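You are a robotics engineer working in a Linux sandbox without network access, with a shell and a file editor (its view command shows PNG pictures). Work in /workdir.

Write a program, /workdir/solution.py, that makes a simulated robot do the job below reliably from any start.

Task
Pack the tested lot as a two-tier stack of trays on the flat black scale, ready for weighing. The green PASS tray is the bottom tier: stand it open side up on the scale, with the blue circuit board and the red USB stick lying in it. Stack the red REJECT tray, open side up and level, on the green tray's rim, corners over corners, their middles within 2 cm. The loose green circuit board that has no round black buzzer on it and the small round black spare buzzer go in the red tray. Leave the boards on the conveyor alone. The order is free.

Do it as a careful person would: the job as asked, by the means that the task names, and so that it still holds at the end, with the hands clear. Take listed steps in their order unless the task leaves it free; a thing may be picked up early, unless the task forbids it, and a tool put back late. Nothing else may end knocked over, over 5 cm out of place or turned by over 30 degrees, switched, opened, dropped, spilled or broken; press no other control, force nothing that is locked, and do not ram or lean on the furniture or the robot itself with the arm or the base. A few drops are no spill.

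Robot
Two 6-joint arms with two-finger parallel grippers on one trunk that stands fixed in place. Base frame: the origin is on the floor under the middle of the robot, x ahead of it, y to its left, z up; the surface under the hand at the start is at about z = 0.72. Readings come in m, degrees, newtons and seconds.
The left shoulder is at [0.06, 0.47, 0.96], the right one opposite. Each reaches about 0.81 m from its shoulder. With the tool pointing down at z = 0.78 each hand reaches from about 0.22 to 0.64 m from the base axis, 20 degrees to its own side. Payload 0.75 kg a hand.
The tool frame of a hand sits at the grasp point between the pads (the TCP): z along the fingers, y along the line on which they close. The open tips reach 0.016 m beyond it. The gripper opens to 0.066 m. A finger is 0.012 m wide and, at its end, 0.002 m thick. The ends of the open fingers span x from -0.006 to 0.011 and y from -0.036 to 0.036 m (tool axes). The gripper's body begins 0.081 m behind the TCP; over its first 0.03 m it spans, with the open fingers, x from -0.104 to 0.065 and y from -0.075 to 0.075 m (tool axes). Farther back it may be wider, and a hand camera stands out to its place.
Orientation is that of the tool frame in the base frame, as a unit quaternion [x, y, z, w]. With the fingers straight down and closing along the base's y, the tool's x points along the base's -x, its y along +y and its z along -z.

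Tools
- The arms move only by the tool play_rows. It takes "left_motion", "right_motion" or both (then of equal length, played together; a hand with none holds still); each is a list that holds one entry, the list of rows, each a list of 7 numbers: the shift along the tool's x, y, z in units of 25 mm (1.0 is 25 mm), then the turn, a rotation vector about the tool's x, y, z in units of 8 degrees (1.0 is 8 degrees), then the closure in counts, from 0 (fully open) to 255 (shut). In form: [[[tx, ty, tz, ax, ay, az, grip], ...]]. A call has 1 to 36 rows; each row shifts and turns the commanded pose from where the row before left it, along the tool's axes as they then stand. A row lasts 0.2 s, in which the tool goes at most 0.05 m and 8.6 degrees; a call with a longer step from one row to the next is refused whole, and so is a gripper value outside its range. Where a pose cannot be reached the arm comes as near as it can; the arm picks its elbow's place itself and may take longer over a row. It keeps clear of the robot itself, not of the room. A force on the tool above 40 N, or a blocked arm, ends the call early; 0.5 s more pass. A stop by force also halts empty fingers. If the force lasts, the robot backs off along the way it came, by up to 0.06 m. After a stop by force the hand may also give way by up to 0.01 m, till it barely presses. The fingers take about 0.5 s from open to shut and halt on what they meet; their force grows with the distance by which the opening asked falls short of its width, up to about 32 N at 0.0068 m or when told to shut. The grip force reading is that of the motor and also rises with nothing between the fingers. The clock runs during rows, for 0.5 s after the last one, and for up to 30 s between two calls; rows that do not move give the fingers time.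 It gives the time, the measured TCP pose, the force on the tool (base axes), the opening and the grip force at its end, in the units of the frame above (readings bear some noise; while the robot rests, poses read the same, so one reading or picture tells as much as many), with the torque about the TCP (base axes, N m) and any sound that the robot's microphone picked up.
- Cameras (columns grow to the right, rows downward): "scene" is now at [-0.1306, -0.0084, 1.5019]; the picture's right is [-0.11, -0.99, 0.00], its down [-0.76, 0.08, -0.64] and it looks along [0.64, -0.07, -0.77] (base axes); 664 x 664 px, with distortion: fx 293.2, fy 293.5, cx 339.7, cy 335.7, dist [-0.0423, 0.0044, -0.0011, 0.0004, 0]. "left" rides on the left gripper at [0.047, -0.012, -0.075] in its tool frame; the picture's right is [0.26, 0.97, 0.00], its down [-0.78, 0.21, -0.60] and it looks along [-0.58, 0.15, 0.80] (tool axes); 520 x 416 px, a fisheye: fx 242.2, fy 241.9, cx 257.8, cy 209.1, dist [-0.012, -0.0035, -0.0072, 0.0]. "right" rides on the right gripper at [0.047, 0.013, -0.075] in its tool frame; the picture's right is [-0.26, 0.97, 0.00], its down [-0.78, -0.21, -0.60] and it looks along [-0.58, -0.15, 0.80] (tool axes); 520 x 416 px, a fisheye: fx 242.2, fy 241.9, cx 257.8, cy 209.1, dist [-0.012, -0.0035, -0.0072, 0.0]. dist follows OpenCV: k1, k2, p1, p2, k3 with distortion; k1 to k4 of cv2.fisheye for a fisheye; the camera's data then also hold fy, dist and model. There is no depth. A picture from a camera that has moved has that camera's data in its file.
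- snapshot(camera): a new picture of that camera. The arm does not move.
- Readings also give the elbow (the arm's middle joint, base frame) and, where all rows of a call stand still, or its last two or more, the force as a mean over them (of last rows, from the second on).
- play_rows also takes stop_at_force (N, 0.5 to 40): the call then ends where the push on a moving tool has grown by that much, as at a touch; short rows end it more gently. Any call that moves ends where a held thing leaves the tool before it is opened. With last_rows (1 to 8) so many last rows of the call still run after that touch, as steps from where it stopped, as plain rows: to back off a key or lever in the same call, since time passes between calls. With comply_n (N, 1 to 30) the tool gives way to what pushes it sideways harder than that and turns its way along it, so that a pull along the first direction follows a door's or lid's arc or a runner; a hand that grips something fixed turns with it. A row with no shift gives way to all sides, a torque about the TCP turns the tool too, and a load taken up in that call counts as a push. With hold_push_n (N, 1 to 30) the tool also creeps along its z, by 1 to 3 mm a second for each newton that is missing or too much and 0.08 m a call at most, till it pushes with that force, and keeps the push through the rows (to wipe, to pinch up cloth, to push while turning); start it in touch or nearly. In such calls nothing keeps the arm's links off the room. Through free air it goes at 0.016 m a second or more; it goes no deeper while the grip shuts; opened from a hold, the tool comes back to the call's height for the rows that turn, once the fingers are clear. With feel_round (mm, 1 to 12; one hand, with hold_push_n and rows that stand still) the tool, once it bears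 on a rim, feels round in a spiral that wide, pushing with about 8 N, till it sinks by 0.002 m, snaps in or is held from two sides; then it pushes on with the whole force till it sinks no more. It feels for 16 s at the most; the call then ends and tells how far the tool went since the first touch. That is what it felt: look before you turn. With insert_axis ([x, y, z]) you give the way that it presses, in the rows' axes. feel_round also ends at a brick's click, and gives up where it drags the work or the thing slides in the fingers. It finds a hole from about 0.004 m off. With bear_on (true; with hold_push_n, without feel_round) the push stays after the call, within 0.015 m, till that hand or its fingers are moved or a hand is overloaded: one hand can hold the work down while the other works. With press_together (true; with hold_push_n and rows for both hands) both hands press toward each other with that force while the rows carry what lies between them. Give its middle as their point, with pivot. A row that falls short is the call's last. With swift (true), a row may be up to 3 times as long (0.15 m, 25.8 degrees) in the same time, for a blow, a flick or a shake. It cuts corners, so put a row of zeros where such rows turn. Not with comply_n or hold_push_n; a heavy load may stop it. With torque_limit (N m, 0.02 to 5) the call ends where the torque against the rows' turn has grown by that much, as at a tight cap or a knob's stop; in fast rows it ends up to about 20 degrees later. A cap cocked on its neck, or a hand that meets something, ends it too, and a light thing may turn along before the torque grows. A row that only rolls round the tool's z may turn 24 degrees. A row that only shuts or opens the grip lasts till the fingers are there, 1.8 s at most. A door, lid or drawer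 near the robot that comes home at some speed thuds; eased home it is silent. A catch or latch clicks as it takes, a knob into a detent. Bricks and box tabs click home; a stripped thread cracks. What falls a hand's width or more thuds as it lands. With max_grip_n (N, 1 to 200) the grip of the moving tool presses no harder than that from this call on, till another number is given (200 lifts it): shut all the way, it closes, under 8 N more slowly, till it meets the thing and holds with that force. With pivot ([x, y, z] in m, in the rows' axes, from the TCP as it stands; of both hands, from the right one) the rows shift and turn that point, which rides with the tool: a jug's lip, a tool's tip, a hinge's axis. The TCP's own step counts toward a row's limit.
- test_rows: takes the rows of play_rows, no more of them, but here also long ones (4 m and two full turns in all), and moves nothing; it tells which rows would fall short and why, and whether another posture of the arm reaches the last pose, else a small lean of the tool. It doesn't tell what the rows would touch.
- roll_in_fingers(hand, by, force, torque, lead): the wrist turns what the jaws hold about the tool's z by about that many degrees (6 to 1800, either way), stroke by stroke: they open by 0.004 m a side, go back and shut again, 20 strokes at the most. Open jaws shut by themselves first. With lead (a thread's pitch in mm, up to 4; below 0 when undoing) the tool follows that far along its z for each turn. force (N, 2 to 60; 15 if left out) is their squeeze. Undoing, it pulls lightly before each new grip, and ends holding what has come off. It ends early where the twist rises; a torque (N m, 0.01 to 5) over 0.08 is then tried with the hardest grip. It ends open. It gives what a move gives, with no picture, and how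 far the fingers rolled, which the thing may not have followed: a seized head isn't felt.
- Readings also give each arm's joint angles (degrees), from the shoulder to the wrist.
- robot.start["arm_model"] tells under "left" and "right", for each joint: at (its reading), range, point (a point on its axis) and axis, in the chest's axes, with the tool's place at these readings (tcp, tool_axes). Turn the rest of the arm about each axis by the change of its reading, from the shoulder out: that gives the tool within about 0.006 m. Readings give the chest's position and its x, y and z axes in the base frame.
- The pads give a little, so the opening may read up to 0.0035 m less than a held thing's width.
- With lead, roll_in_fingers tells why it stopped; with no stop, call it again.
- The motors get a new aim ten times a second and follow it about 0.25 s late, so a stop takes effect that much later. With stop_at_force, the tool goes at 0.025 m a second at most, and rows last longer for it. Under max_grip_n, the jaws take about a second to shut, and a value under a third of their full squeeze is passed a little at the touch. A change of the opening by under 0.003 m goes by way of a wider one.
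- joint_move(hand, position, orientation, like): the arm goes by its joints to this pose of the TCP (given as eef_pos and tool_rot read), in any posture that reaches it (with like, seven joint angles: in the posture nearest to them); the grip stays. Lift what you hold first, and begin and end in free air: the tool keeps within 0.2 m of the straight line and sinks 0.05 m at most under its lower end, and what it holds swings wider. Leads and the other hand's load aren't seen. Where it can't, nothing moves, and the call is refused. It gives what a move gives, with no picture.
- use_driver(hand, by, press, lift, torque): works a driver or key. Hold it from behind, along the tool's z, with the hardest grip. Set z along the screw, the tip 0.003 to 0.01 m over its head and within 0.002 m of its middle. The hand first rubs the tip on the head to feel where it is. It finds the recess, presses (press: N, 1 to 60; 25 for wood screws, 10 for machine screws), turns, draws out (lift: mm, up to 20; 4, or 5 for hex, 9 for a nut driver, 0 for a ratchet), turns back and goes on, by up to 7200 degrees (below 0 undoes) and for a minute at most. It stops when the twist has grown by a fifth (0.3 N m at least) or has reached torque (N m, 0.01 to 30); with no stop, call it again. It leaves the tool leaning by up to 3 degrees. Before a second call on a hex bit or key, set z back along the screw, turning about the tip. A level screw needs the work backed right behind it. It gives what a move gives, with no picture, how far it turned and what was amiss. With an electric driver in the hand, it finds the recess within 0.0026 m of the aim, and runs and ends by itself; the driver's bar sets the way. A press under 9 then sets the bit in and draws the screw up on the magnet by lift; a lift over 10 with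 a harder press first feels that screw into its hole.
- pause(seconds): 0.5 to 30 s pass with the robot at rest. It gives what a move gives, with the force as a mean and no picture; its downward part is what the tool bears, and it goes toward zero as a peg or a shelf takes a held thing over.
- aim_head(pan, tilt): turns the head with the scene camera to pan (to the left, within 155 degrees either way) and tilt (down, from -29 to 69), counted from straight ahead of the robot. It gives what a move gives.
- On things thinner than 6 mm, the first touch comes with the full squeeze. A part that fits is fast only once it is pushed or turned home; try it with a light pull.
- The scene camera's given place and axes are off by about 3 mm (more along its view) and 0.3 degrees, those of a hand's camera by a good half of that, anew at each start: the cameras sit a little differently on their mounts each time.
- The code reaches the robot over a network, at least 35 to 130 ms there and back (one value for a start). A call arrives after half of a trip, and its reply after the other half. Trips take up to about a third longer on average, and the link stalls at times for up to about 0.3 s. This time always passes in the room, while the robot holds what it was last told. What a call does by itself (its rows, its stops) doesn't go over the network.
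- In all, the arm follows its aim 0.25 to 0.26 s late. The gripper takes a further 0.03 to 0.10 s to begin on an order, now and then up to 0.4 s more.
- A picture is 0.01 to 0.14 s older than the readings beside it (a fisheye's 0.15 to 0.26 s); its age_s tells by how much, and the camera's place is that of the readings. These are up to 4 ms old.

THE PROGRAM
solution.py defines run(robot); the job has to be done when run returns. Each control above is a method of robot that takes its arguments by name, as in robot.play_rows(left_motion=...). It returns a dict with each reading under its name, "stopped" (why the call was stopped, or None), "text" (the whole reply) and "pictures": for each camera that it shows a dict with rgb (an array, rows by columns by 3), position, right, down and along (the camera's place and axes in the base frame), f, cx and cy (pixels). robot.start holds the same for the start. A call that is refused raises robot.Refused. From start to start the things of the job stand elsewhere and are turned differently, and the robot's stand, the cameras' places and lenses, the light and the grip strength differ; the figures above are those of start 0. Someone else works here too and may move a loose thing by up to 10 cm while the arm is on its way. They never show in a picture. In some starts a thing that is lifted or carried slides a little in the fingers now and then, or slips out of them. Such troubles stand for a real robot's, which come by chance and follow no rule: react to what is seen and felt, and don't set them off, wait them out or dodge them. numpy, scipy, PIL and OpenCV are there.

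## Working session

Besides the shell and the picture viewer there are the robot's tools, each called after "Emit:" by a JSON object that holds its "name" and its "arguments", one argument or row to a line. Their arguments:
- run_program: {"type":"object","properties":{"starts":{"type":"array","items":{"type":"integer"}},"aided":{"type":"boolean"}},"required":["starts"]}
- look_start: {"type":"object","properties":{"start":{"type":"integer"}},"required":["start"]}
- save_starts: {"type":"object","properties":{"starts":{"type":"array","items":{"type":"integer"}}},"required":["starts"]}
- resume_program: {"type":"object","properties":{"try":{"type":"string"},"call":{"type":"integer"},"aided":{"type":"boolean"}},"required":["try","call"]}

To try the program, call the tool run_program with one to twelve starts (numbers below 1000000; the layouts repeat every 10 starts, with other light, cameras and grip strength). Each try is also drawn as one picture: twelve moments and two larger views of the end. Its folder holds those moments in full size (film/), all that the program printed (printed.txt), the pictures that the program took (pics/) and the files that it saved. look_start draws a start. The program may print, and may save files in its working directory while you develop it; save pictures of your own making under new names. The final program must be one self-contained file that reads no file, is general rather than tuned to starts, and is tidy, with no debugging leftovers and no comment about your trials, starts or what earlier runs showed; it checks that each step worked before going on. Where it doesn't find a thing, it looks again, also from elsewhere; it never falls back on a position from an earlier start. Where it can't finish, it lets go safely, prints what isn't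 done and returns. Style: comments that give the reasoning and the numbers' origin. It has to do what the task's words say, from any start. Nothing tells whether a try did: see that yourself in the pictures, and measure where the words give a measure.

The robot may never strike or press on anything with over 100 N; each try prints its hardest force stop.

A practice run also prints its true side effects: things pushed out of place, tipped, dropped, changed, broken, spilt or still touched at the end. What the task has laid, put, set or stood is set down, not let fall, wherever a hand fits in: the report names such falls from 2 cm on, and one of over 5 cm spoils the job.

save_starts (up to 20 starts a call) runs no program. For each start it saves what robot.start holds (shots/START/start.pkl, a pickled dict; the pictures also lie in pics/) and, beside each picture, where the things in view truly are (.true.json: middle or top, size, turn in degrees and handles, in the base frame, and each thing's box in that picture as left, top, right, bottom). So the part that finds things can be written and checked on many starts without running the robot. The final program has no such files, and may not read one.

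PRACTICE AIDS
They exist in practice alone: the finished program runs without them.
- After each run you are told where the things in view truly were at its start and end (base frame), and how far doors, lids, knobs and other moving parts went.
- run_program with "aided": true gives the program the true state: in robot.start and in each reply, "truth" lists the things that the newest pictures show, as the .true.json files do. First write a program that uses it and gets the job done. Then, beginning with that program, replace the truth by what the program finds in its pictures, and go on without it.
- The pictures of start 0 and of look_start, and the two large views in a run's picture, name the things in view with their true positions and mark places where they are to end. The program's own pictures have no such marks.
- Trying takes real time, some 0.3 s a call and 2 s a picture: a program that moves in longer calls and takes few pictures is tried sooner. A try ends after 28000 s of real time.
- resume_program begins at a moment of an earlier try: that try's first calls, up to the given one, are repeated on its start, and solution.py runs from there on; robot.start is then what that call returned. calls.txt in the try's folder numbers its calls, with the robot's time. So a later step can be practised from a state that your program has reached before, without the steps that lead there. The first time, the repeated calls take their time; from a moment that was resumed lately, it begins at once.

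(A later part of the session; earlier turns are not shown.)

```bash
cd /workdir && cat src/p1_geometry.py src/p2_things.py
```

```text
"""Packs the tested lot as a two-tier stack of trays on the scale.

The stack is built from the bottom up: green tray onto the scale, USB stick and blue board into
it, red tray onto its rim, buzzer and green board into that. So the trays are carried empty, and
the scale, in the middle of the bench, is a place that either arm reaches. Only a part that lies
on the scale, or that the stack would hide, is packed beforehand.

The scene camera tells where things stand, and all places are counted in its frame. The hands lie
millimetres and degrees from where their motors say, so before each grip the hand's camera looks
into a tray: a large, level outline at a known place, which gives the hand's true pose. Heights
are found by touch. The trays have 3 mm walls and no lip, so the free hand's camera watches the
rims while the red tray is set down.

The bench is surveyed anew after every step, and whatever is not in its place is done again. That
also covers a thing that someone has moved or that has slipped out of the fingers.

Numbers marked "given" are from the robot's description or the task. The sizes of the things and
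fixtures, their colours and the joints' lag are measured on this equipment. Lengths are in metres
and angles in radians; poses are 4 x 4 matrices.
"""

import collections
import contextlib
import copy
import itertools

import cv2
import numpy as np
from scipy import fft
from scipy.spatial import ConvexHull
from scipy.spatial.transform import Rotation

MM = 0.001
DEG = np.pi / 180


class Trouble(Exception):
    """A step did not work. The job frees the hands, looks at the bench again and goes on."""


# ---------------------------------------------------------------- geometry

def pose(p=(0, 0, 0), R=None):
    T = np.eye(4)
    T[:3, 3] = p
    if R is not None:
        T[:3, :3] = R
    return T


def turn(x=0.0, y=0.0, z=0.0):
    """Rotation matrix of a rotation vector."""
    return cv2.Rodrigues(np.array([x, y, z], float))[0]


def flat(x, y, z, yaw=0.0):
    """A level pose."""
    return pose((x, y, z), turn(z=yaw))


def raised(T, dz):
    return pose((0, 0, dz)) @ T


def inv(T):
    return pose(-T[:3, :3].T @ T[:3, 3], T[:3, :3].T)


def apply(T, points):
    return np.asarray(points, float) @ T[:3, :3].T + T[:3, 3]


def minus(A, B):
    """Shift and turn (six numbers, base axes) that take pose B to pose A."""
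    return np.r_[A[:3, 3] - B[:3, 3], Rotation.from_matrix(A[:3, :3] @ B[:3, :3].T).as_rotvec()]


def plus(T, d):
    """The inverse of minus: T, shifted and turned by d."""
    return pose(T[:3, 3] + d[:3], turn(*d[3:]) @ T[:3, :3])


def yaw_of(T):
    return np.arctan2(T[1, 0], T[0, 0])


def tilt_of(T):
    return np.arccos(np.clip(T[2, 2], -1, 1))


def levelled(T, z=None):
    """T without its tilt, and at the height z if that is given."""
    return flat(T[0, 3], T[1, 3], T[2, 3] if z is None else z, yaw_of(T))


def wrap(angle, period=2 * np.pi):
    return (angle + period / 2) % period - period / 2


def apart(A, B):
    """The distance between two poses, seen from above."""
    return np.linalg.norm(A[:2, 3] - B[:2, 3])


def between(some, others):
    """The least gap between two sets of balls (x, y, z, radius)."""
    return (np.linalg.norm(some[:, None, :3] - others[:, :3], axis=-1) - some[:, None, 3] - others[:, 3]).min()


def orthonormal(M):
    """The rotation nearest to M; axes are reported with few digits."""
    u, _, vt = np.linalg.svd(np.asarray(M, float))
    return u @ vt


def box(low, high):
    """The eight corners of a box, from low to high."""
    return np.array(list(itertools.product(*zip(low, high))), float)


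class Solid:
    """A convex body, to ask what it hides from a camera."""

    def __init__(self, corners, margin=0.0):
        self.corners = corners
        planes = np.unique(ConvexHull(corners).equations.round(6), axis=0)
        self.normals, self.offsets = planes[:, :3], planes[:, 3] - margin

    def hides(self, eye, points):
        """A line of sight is cut if it is behind all faces at once before it gets to its point."""
        start = self.normals @ eye + self.offsets
        rate = self.normals @ (points - eye).T
        t = -start[:, None] / np.where(np.abs(rate) < 1e-9, 1e-9, rate)
        enter = np.where(rate < 0, t, 0).max(0)
        leave = np.where(rate >= 0, t, 1).min(0)
        return enter < np.minimum(leave, 1)


# ---------------------------------------------------------------- things

TABLE = 0.72        # the bench's top (given)
WALL = 3 * MM       # a tray's walls and floor
FULL_GAP = 66 * MM  # the open gripper (given)
FULL_SQUEEZE = 200  # newtons; this value lifts any limit on the grip (given)
# With the fingers straight down an arm ends short of the scale. Each step of lean gains 24 mm,
# as the wrist lies 0.2 m behind the fingers.
LEANS = np.array([0, 7, -7, 14, -14, 21, -21, 28, -28, 35, -35, 42]) * DEG


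def down(yaw=0.0, lean=0.0, roll=0.0):
    """Tool axes with the fingers down. The tool's x (the camera's side) points to yaw; a positive
    lean tips the hand over to that side, a positive roll to the right of it."""
    return turn(z=yaw) @ turn(x=roll) @ turn(y=lean) @ np.diag([1.0, -1.0, -1.0])


def pinch(point, yaw, lean, roll=0.0):
    """The hand's pose when the lowest corner of its finger tips is level with point. The tips lie
    16 mm beyond the TCP and are 12 mm wide (given); their middle is at x = 3 mm (see FINGER_TIP)."""
    tips = pose(np.add(point, (0, 0, 6 * MM * abs(np.sin(lean)))), down(yaw, lean, roll))
    return tips @ pose((-3 * MM, 0, -16 * MM))


class Thing:
    """A thing of the job. Its frame: middle of the underside, x along its length, z up.

    A shape is its length, width and height in mm, and the two heights at which its near and far
    edges show. Its seat is its pose on its holder (the scale or a tray), or in the base frame if
    it has none; so what is packed goes along with its tray. A thing is astray from when it has
    left the fingers unplanned till it has been set down properly.

    What can be carried also has grips (hand poses in its frame), openings (gaps to come down with,
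    the preferred one first), a squeeze, and a thickness (the gaps that can be read while it is held).
    """

    corner = 2 * MM  # the rounded part of a corner, left out of the outline
    pitch = 2 * MM   # between the points of the outline
    cell = 1.5 * MM  # grid of the search, a small part of the thing's width
    ring = 4 * MM    # width of the ring round it, in which its colour should not show
    band = np.inf    # how far in from the outline its colour should show
    slack = 3 * MM   # how far an edge may lie from where the search put it; less than to the next edge
    fussy = 0.5      # how much an uneven ring counts against a place
    bare = 0.4       # the share of the ring that has to be in view for a full score
    faint = 0.15     # the least score that counts as seen; a clear view scores 0.5 to 1
    least = 0.45     # the least share of the visible outline that has to lie on edges
    parts = ()       # raised parts of another colour
    squeeze = FULL_SQUEEZE

    def __init__(self, name, colour, *shapes):
        self.name, self.colour, self.shapes = name, colour, shapes
        self.holder, self.seat, self.astray = None, None, False
        self.take_shape(shapes[0])

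    def take_shape(self, shape):
        self.shape = shape
        self.size, self.outline_z = np.array(shape[:3]) * MM, np.array(shape[3:]) * MM
        self.corners = box(self.size * [-.5, -.5, 0], self.size * [.5, .5, 1])
        self.rim = self.edge()

    @property
    def pose(self):
        """Where it is in the base frame; None if that is not known."""
        if self.holder is None:
            return self.seat
        return None if self.holder.pose is None else self.holder.pose @ self.seat

    @property
    def aslant(self):
        """Whether it may lean on others; the small things are too short to bridge anything."""
        return self.astray and self.size[0] > 60 * MM

    def put(self, T, holder=None):
        self.holder, self.seat = holder, T if holder is None else inv(holder.pose) @ T

    def lose(self, T=None):
        """Note that it lies somewhere near its last pose, or near T, perhaps on a slant."""
        self.put(self.pose if T is None else T)
        self.astray = True

    def turned_like(self, T, like):
        """An outline does not tell the ends apart: T or T turned end for end, whichever is nearer to like."""
        return T if like is None or T[:3, 0] @ like[:3, 0] >= 0 else T @ flat(0, 0, 0, np.pi)

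    def trust(self, fit):
        """What a patch of its colour is worth, by the share of the outline that lies on edges."""
        return fit.share ** 1.5

    def blocks(self):
        """Boxes (low and high corner) that a hand must keep out of."""
        return [(self.corners[0], self.corners[-1])]

    def covers(self, point, margin=0.0):
        return (np.abs(apply(inv(self.pose), point)[:2]) < self.size[:2] / 2 + margin).all()

    def edge(self):
        """Points round its underside, with their outward normals."""
        half = self.size[:2] / 2
        points, normals = [], []
        for axis, sign in itertools.product((0, 1), (-1, 1)):
            n, t = np.eye(3)[axis] * sign, np.eye(3)[1 - axis]
            span = half[1 - axis] - self.corner
            for s in np.linspace(-span, span, int(2 * span / self.pitch) + 2):
                points.append(n * half[axis] + t * s)
                normals.append(n)
        return np.array(points), np.array(normals)

    def outline(self, eye):
        """Points on the silhouette seen from eye: the foot of the sides that face it, the top of the others."""
        points, normals = self.rim[0].copy(), self.rim[1]
        points[:, 2] = np.where(((eye - points) * normals).sum(1) > 0, *self.outline_z)
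        return points, normals

    def stencil(self, yaw, eye, cell, ring):
        """Masks of the silhouette and of a ring round it, as seen on the plane at half its height.
        The blurred strip along the outline belongs to neither."""
        n = int((np.linalg.norm(self.size) * 0.7 + 2 * ring) / cell)

        def drawn(points):
            rays = points @ turn(z=yaw).T - eye
            on_plane = eye[:2] + rays[:, :2] * (self.outline_z.mean() - eye[2]) / rays[:, 2:]
            hull = cv2.convexHull(np.int32(np.round((on_plane[:, ::-1] / cell + n) * 16)))
            return cv2.fillConvexPoly(np.zeros((2 * n + 1, 2 * n + 1), np.uint8), hull, 1, shift=4)

        inside = drawn(np.vstack([self.rim[0] + (0, 0, z) for z in self.outline_z]))
        distance = cv2.distanceTransform(1 - inside, cv2.DIST_L2, 5) * cell
        around = (distance > ring / 2) & (distance < ring * 1.5)
        depth = (cv2.distanceTransform(inside, cv2.DIST_L2, 5) - 0.5) * cell
        inside &= (depth > ring / 6) & (depth < self.band)
        for part in self.parts:
            inside &= 1 - drawn(part.corners)
        return np.float32(inside), np.float32(around)


class Front(Thing):
    """The conveyor's blue front, a landmark. More blue stands behind it, so its ring is uneven."""

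    cell, fussy, faint = 4 * MM, 0.0, 0.3


class Scale(Thing):
    """Only its border counts, since a tray may cover the rest. Shadows and fixtures are dark
    too, so its outline weighs more than its colour."""

    corner, pitch = 22 * MM, 6 * MM
    cell, ring = 4 * MM, 8 * MM
    slack, band = 12 * MM, 17 * MM
    faint = 0.05

    def trust(self, fit):
        """It is read from the robot's side. A sheen can hide its near end, so that the rest looks
        like a scale that stands crosswise; only a clear view is believed in that."""
        return fit.share ** 3 * (1 if abs(wrap(yaw_of(fit.pose), np.pi)) < 45 * DEG else 0.2)


class Tray(Thing):
    """Too wide for the gripper, so it is pinched by a wall."""

    corner, pitch = 7 * MM, 5 * MM
    cell, ring = 3 * MM, 8 * MM
    slack, band = 15 * MM, 20 * MM
    # The opening leaves 15 mm either side of the wall. The pads give, so a wall reads about 2 mm.
    openings, thickness = (34 * MM,), (0.5 * MM, 6 * MM)

    def blocks(self):
        low, high = self.corners[0], self.corners[-1]
        return [wall for axis in np.eye(3, dtype=bool)[:2] for wall in
                ((low, np.where(axis, low + WALL, high)), (np.where(axis, high - WALL, low), high))]

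    def grips(self):
        """At the middle of a wall, where the weight does not twist it in the pads, with 22 mm of
        wall between them and the tips 10 mm over the floor."""
        for side in range(4):
            out = side * np.pi / 2
            middle = turn(z=out)[:, 0] * (self.size[side % 2] - WALL) / 2 + (0, 0, 13 * MM)
            for camera, lean in itertools.product((-1, 1), LEANS):
                yield pinch(middle, out + camera * np.pi / 2, lean)


class Board(Thing):
    """Its top is 5 mm high and carries two connector rows, 6 mm wide, 25 mm either side of its
    middle. Its whole width leaves the open fingers only 2 mm a side, so it is pinched by a row,
    unless it lies on its face."""

    corner, pitch = 2 * MM, 3 * MM
    cell, ring = 2 * MM, 4 * MM
    slack, faint = 4 * MM, 0.08
    parts = [Solid(box((-38 * MM, s * 22 * MM, 5 * MM), (38 * MM, s * 28 * MM, 12 * MM))) for s in (-1, 1)]
    overturned = False

    @property
    def openings(self):
        return (FULL_GAP,) if self.overturned else (24 * MM,)

    @property
    def thickness(self):
        return (50 * MM, 63 * MM) if self.overturned else (2.5 * MM, 10 * MM)

    def grips(self):
        """Within 10 mm of a row's middle, as other parts stand near its ends; a hand that leans for
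        reach takes its own side of that. The 3 degrees of roll let the inner finger land on the
        board first, so that the outer one closes over the board's edge and not against it."""
        for row, yaw, lean in itertools.product((-1, 1), (0, np.pi), LEANS):
            along = np.cos(yaw) * np.clip(lean / (15 * DEG), -1, 1) * 10 * MM
            if self.overturned:
                yield pinch((0, row * 1 * MM, 0), yaw, lean)
            else:
                yield pinch((along, row * 25 * MM, 5 * MM), yaw, lean, row * np.cos(yaw) * 3 * DEG)

    def note_side(self, view):
        """On the underside the board's own colour shows where the black connectors would."""
        rows = apply(self.pose, np.array([(x, y, 11) for x in np.linspace(-34, 34, 30) for y in (-25, 25)]) * MM)
        seen = view.shows(rows)
        tint = view.sample(view.map(self.colour), view.project(rows)[None])[0]
        self.overturned = seen.sum() > 10 and np.median(tint[seen]) > 15


class Stick(Thing):
    """Its frame is that of its red body, which is gripped across its width."""

    openings, thickness = (36 * MM, 28 * MM), (6 * MM, 21 * MM)

    def blocks(self):
        """The bare plug stands out by up to 14 mm, at either end for all the outline tells."""
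        return [(self.corners[0] - (14 * MM, 0, 0), self.corners[-1] + (14 * MM, 0, 0))]

    def grips(self):
        """A rolled hand gets in beside a wall; it is raised by what its lower finger sinks."""
        for yaw, lean, roll in itertools.product((0, np.pi), LEANS, (0, 12 * DEG, -12 * DEG)):
            yield pinch((0, 0, 14 * MM * abs(roll)), yaw, lean, roll)


class Buzzer(Thing):
    """A dark dot of a few pixels, like any screw or hole; what sets it apart is the bare bench all round."""

    cell, ring = 1 * MM, 4 * MM
    fussy, bare, faint, least = 2.0, 0.8, 0.12, 0.52
    openings, thickness = (30 * MM, 22 * MM), (7 * MM, 15 * MM)
    squeeze = 6  # newtons, ample for its few grams; a hard squeeze could shoot so round a thing out of the pads

    def grips(self):
        """Leaning tips are set back, so that the pads' middles cross it at half its height."""
        for yaw, lean in itertools.product(np.arange(0, 360, 30) * DEG, LEANS):
            yield pinch(turn(z=yaw)[:, 0] * -3 * MM * np.sin(lean), yaw, lean)

    def trust(self, fit):
        return 0.5 + 0.5 * fit.share

    def turned_like(self, T, like):
        return T if like is None else pose(T[:3, 3], like[:3, :3])

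    def edge(self):
        angles = np.arange(0, 360, 15) * DEG
        normals = np.column_stack([np.cos(angles), np.sin(angles), 0 * angles])
        return normals * self.size[0] / 2, normals
```

```bash
cd /workdir && cat src/p4_arm.py
```

```text
# ---------------------------------------------------------------- arms

JOINTS = [0, 1, 3, 4, 5, 6]  # of the seven readings, the third belongs to no joint


class Chain:
    """An arm's kinematics, from robot.start["arm_model"]. Its joints are, in this order: waist,
    shoulder, elbow, forearm roll, wrist bend and wrist roll."""

    def __init__(self, model, chest):
        self.zero = np.array(model["at"])[JOINTS] * DEG
        # Some degrees inside the ranges, fewest at the shoulder, whose range ends the reach on the bench.
        # The robot cannot follow its rows near the folded elbow and the straight wrist either.
        margin = np.array([5, 2.5, 5, 5, 5, 5])
        self.low, self.high = (np.array(model["range"])[JOINTS].T + [margin, -margin]) * DEG
        self.high[2], self.low[4] = 161 * DEG, 10 * DEG
        self.points = apply(chest, np.array(model["point"])[JOINTS])
        axes = np.array(model["axis"])[JOINTS] @ chest[:3, :3].T
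        self.axes = axes / np.linalg.norm(axes, axis=1, keepdims=True)
        self.tool = chest @ pose(model["tcp"], orthonormal(np.transpose(model["tool_axes"])))
        self.shoulder = self.points[1]
        self.wrist = apply(inv(self.tool), self.points[4])

    def forward(self, q):
        """Tool pose, Jacobian and a point on each joint's axis."""
        R, p, axes, points = np.eye(3), np.zeros(3), np.empty((6, 3)), np.empty((6, 3))
        for i, angle in enumerate(q - self.zero):
            axes[i], points[i] = R @ self.axes[i], R @ self.points[i] + p
            R = R @ turn(*self.axes[i] * angle)
            p = points[i] - R @ self.points[i]
        T = pose(p, R) @ self.tool
        return T, np.vstack([np.cross(axes, T[:3, 3] - points).T, axes.T]), points

    def solve(self, goal, q):
        """Newton's method from q, in steps short enough to keep its posture. Also tells whether it got there."""
        for _ in range(30):
            T, J, _ = self.forward(q)
            e = minus(goal, T)
            if np.abs(e).max() < 2e-5:
                return q, True
            step = np.linalg.solve(J.T @ J + 1e-6 * np.eye(6), J.T @ e)
            q = q + step * min(1, 0.4 / np.abs(step).max())
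        return q, False

    def arm_vector(self, T):
        """From the shoulder to the wrist, with the tool at T."""
        return apply(T, self.wrist) - self.shoulder

    def angles(self, T, near=None):
        """Joint angles for a pose (elbow up, wrist bent down), or None where it is out of reach."""
        v = self.arm_vector(T)
        if np.linalg.norm(v) > 0.603:  # upper arm and forearm make 0.606 m
            return None
        q = near
        if near is None:
            q = np.r_[np.arctan2(v[1], v[0]) * self.axes[0, 2], np.array([20, 95, 0, 65, 0]) * DEG]
            seed, J, _ = self.forward(q)
            q[5] = minus(T, seed)[3:] @ J[3:, 5]
        q, solved = self.solve(T, q)
        if near is None:
            q[5] = wrap(q[5])
        return q if solved and (q > self.low).all() and (q < self.high).all() else None

    def follow(self, path, q):
        """Joint angles along a path, going on from q; None if a part of it is out of reach."""
        angles = []
        for T in path:
            q = self.angles(T, q)
            if q is None:
                return None
            angles.append(q)
        return angles

    def strain(self, T, q):
        """How near a pose lies to the ends of the arm's reach; 1 is worth avoiding. The length
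        weighs most: beyond 0.59 m the joints' friction alone can read as the 40 N that end a call."""
        _, shoulder, elbow, _, bend, roll = q / DEG
        over = [(np.linalg.norm(self.arm_vector(T)) - 0.570) / 0.008,
                (shoulder - 62) / 2, (elbow - 145) / 6, (30 - bend) / 8, (abs(roll) - 140) / 10]
        return np.sum(np.maximum(over, 0) ** 2)


def eased(length):
    """Fractions of a way that is length steps long. They start and end gently, and as the middle
    ones are 1.3 times the mean, there are that many more of them."""
    n = int(np.ceil(1.3 * length + 1e-9))
    s = np.arange(1, n + 1) / n
    return s - 0.3 * np.sin(2 * np.pi * s) / (2 * np.pi)


def line(A, B, step, long_way=False):
    """Poses from A to B. The turn about the vertical is kept apart from the rest, so that what
    is held level stays level. A turn counts as the way that a point 0.22 m off, like the wrist, goes."""
    D = B[:3, :3] @ A[:3, :3].T
    yaw = np.arctan2(D[1, 0] - D[0, 1], D[0, 0] + D[1, 1])
    rest = Rotation.from_matrix(turn(z=-yaw) @ D).as_rotvec()
    if long_way:
        yaw -= np.copysign(2 * np.pi, yaw)
    shift = B[:3, 3] - A[:3, 3]
    length = max(np.linalg.norm(shift), np.hypot(yaw, np.linalg.norm(rest)) * 0.22) / step
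    return [pose(A[:3, 3] + shift * k, turn(z=yaw * k) @ turn(*rest * k) @ A[:3, :3]) for k in eased(length)]


def hand_balls(gap):
    """Balls (x, y, z, radius in the tool frame) that fill the fingers, the body (given), the
    camera (given) and, last, the two that fill the wrist."""
    half = gap / 2 / MM
    finger = [(x, half + r, z, r) for z, r, xs in [(14, 2, (-1, 8)), (5, 3, (-3, 9)), (-5, 4.5, (-4, 10)),
                                                   (-16, 6.5, (-6, 10)), (-30, 10, (-8, 10)), (-50, 15, (-12, 12))]
              for x in xs]
    body = [(x, y, -96, 15) for x in np.linspace(-89, 50, 7) for y in np.linspace(-60, 60, 6)]
    rest = [(47, 0, -80, 22), (0, 0, -150, 45), (0, 0, -200, 45)]
    return np.array(finger + [(x, -y, z, r) for x, y, z, r in finger] + body + rest) * MM


class Arm:
    """One arm with its gripper and camera. It has three poses: the one last commanded, the one
    read from the motors, which lags behind that, and the hand's true one. Goals are true poses."""

    def __init__(self, robot, side):
        start = robot.start
        self.robot, self.side = robot, side
        chest = pose(start["chest position"], np.transpose(start["chest axes"]))
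        self.chain = Chain(start["arm_model"][side], chest)
        self.note(start)
        # The camera's place on the gripper is given, in mm. Its pictures report it with an offset of
        # up to 2.5 mm, which stays the same in the base frame however the hand turns (measured).
        self.lens, self.gain = start["pictures"][side], white_balance(start["pictures"][side])
        camera, rides = View(self.lens).place, (47, 12.5 if side == "right" else -12.5, -75)
        self.given_mount = pose(np.array(rides) * MM, self.read[:3, :3].T @ camera[:3, :3])
        self.bias = (camera - self.read @ self.given_mount)[:3, 3]
        self.mount = pose(camera_offset(View(self.lens, self.gain, self.given_mount), self.gap)) @ self.given_mount
        self.command, self.grip = None, 0
        # The way each joint last went, and what its lag is beyond the model, for either way.
        self.way, self.trim = np.ones(6), np.zeros((2, 6))
        # The true pose against the one that is read.
        self.shift, self.twist = np.zeros(3), np.eye(3)

    def note(self, reply):
        """Take over the readings. The angles are solved for the pose, which is read more finely."""
        side = self.side
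        self.read = pose(reply[side + "_eef_pos"], Rotation.from_quat(reply[side + "_tool_rot"]).as_matrix())
        self.joints = [float(angle) for angle in reply[side + "_joint angles"]]
        self.q = self.chain.solve(self.read, np.array(self.joints)[JOINTS] * DEG)[0]
        self.gap = reply[side + "_finger_gap"]

    @property
    def hand(self):
        """Where the hand truly is, as far as its camera has told."""
        return pose(self.read[:3, 3] + self.shift, self.twist @ self.read[:3, :3])

    def as_read(self, T):
        """What the motors read when the hand is truly at T."""
        return pose(T[:3, 3] - self.shift, self.twist.T @ T[:3, :3])

    def correct(self, seen, known):
        """Take the hand to be where it must be for a thing seen at one pose to stand at the other."""
        hand = known @ inv(seen) @ self.hand
        self.shift, self.twist = hand[:3, 3] - self.read[:3, 3], hand[:3, :3] @ self.read[:3, :3].T

    def angles(self, T):
        return self.chain.angles(self.as_read(T))

    def within_reach(self, T):
        """T, drawn in towards the shoulder till the arm is no longer than 0.585 m (see Chain.strain)."""
        v = self.chain.arm_vector(self.as_read(T))
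        share = np.sqrt(max(0.585 ** 2 - v[2] ** 2, 0)) / np.linalg.norm(v[:2])
        return pose(v * (1, 1, 0) * min(share - 1, 0)) @ T

    def balls(self, T, q, gap):
        """The hand and, last, four balls for the forearm, in the base frame."""
        local = hand_balls(gap)
        elbow, wrist = self.chain.forward(q)[2][[2, 4]]
        forearm = [np.r_[wrist + (elbow - wrist) * k, 35 * MM] for k in (0.2, 0.4, 0.6, 0.8)]
        return np.vstack([np.column_stack([apply(T, local[:, :3]), local[:, 3]]), forearm])

    def view(self):
        """A new picture. The camera's place in it is a fresher reading than the last move's."""
        picture = self.robot.snapshot(camera=self.side)["pictures"][self.side]
        view = View(picture, self.gain)
        self.read = pose(-self.bias) @ view.place @ inv(self.given_mount)
        self.q = self.chain.solve(self.read, self.q)[0]
        view.place = self.hand @ self.mount
        view.blockers = [(self.hand, solid) for solid in finger_solids(self.gap, 3 * MM)]
        return view

    def lag(self, q, way):
        """How far the joints come to rest from their command: the arm's weight draws them down
        and friction holds them back. At the shoulder both grow with the reach (degrees, measured)."""
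        reach = np.linalg.norm(self.chain.arm_vector(self.chain.forward(q)[0])[:2])
        weight = np.array([0, 4.0 * reach - 0.46, 0.28, 0, 0.1, 0])
        friction = np.array([0.15, 1.85 * reach + 0.35, 0.28, 0.2, 0.1, 0.15])
        return (weight - way * friction) * DEG + ((1 + way) * self.trim[0] + (1 - way) * self.trim[1]) / 2

    def resync(self):
        """Rows go on from the commanded pose, which is not known at first or after a stop.
        joint_move sets it outright; 20 mm up is more than the arm sags, so the hand does not sink."""
        goal = raised(self.read, 20 * MM)
        try:
            self.note(self.robot.joint_move(hand=self.side, position=goal[:3, 3].tolist(), like=self.joints,
                                            orientation=Rotation.from_matrix(goal[:3, :3]).as_quat().tolist()))
        except self.robot.Refused:
            goal = self.chain.forward(self.q - self.lag(self.q, self.way))[0]
        self.command = goal

    def play(self, commands, still=0, **options):
        """Command these poses, then stand for some rows. A row counts in 25 mm and 8 degrees, and
        may be 50 mm and 8.6 degrees long; a call takes 36 of them (given)."""
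        if self.command is None:
            self.resync()
        rows = []
        for T in commands:
            local = inv(self.command) @ T
            rv = Rotation.from_matrix(local[:3, :3]).as_rotvec()
            n = int(np.ceil(max(np.linalg.norm(local[:3, 3]) / 0.048, np.linalg.norm(rv) / (8.3 * DEG), 1e-6)))
            for i in range(n):
                rows.append([*turn(*rv * -i / n) @ local[:3, 3] / n / 0.025, *rv / n / (8 * DEG), self.grip])
            self.command = T
        rows += [[0] * 6 + [self.grip]] * still
        for i in range(0, len(rows), 36):
            options[self.side + "_motion"] = [np.array(rows[i:i + 36], float).tolist()]
            try:
                reply = self.robot.play_rows(**options)
            except self.robot.Refused as refusal:
                self.command = None
                raise Trouble("a move was refused: %s" % refusal)
            self.note(reply)
            if reply["stopped"]:
                self.command = None
                raise Trouble("a move was %s" % reply["stopped"])

    def run(self, angles, free=True):
        """Go through these joint angles, each commanded ahead by its lag, and come to rest."""
        commands, before = [], self.q
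        for q in angles:
            self.way = np.where(np.abs(q - before) > 0.02 * DEG, np.sign(q - before), self.way)
            if not free:
                # Near a touch the shoulder counts as going down: a change of its way moves the command by 2 cm.
                self.way[1] = 1
            commands.append(self.chain.forward(q - self.lag(q, self.way))[0])
            before = q
        self.play(commands, still=2)
        if free:
            # In free air what is left over is lag, and trims the next command; that of the other
            # way a little too, as a load adds to both. More than any lag means that the arm is caught.
            if np.abs(self.q - angles[-1]).max() > 4 * DEG:
                self.command = None
                raise Trouble("the %s arm did not get where it was sent" % self.side)
            self.trim += np.outer([1, 1], self.q - angles[-1]) * np.where([self.way > 0, self.way < 0], 1, 0.3)
            self.trim = np.clip(self.trim, -1.2 * DEG, 1.2 * DEG)

    def trace(self, path, free=True):
        angles = self.chain.follow([self.as_read(T) for T in path], self.q)
        if angles is None:
            raise Trouble("the %s arm cannot reach far enough" % self.side)
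        self.run(angles, free)

    def move(self, goal, step=20 * MM, free=True):
        """Go straight to goal. A step takes 0.2 s (given), so 20 mm is 0.1 m a second."""
        self.trace(line(self.hand, goal, step), free)

    def swing(self, goal):
        """Go to goal by the joints, which cannot leave the arm's reach on the way. The steps are
        two thirds of what a row allows, since the way bends."""
        q = self.angles(goal)
        if q is None:
            raise Trouble("the %s arm cannot reach far enough" % self.side)
        length = max(np.linalg.norm(goal[:3, 3] - self.hand[:3, 3]) / (33 * MM), np.abs(q - self.q).max() / (6 * DEG))
        self.run([self.q + (q - self.q) * k for k in eased(length)])

    def touch_down(self, goal, start, step=2.5 * MM, beyond=True):
        """Lower the hand to start over goal, and on in steps till it is held up, or is at goal
        and may not go beyond. Tells how far over goal it ends.

        The force reading is mostly friction, so the touch is told by the height: two steps bring
        the hand down by less than one. At about 1 N a millimetre the soft arm then presses with a
        few newtons, and a command in the middle of the shoulder's friction takes those off."""
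        self.move(raised(goal, start), 12 * MM)
        height, over = min(start, self.hand[2, 3] - goal[2, 3]), []
        while height > -35 * MM:  # the goal may be wrong by as much as a tray is high
            height -= step
            self.move(raised(goal, height), free=False)
            over.append(self.hand[2, 3] - goal[2, 3])
            if (len(over) > 2 and over[-3] - over[-1] < 0.8 * step) or (not beyond and over[-1] < 1 * MM):
                pressing = self.command
                self.play([self.chain.forward(self.q - self.lag(self.q, np.array([0, -0.15, 0, 0, 0, 0])))[0]], still=1)
                if self.grip < 255 and self.hand[2, 3] - goal[2, 3] > over[-1] + 1.5 * MM:
                    self.play([pressing], still=2)  # that has lifted the open fingers off what they are to grip
                return over[-1]
        raise Trouble("the %s hand met nothing where it should" % self.side)

    def set_gap(self, gap, squeeze=FULL_SQUEEZE):
        """Open the fingers, or with 0 shut them with at most that squeeze."""
        self.grip = int(np.clip(255 * (1 - gap / FULL_GAP), 0, 255))
        self.play([], still=2, max_grip_n=squeeze)
```

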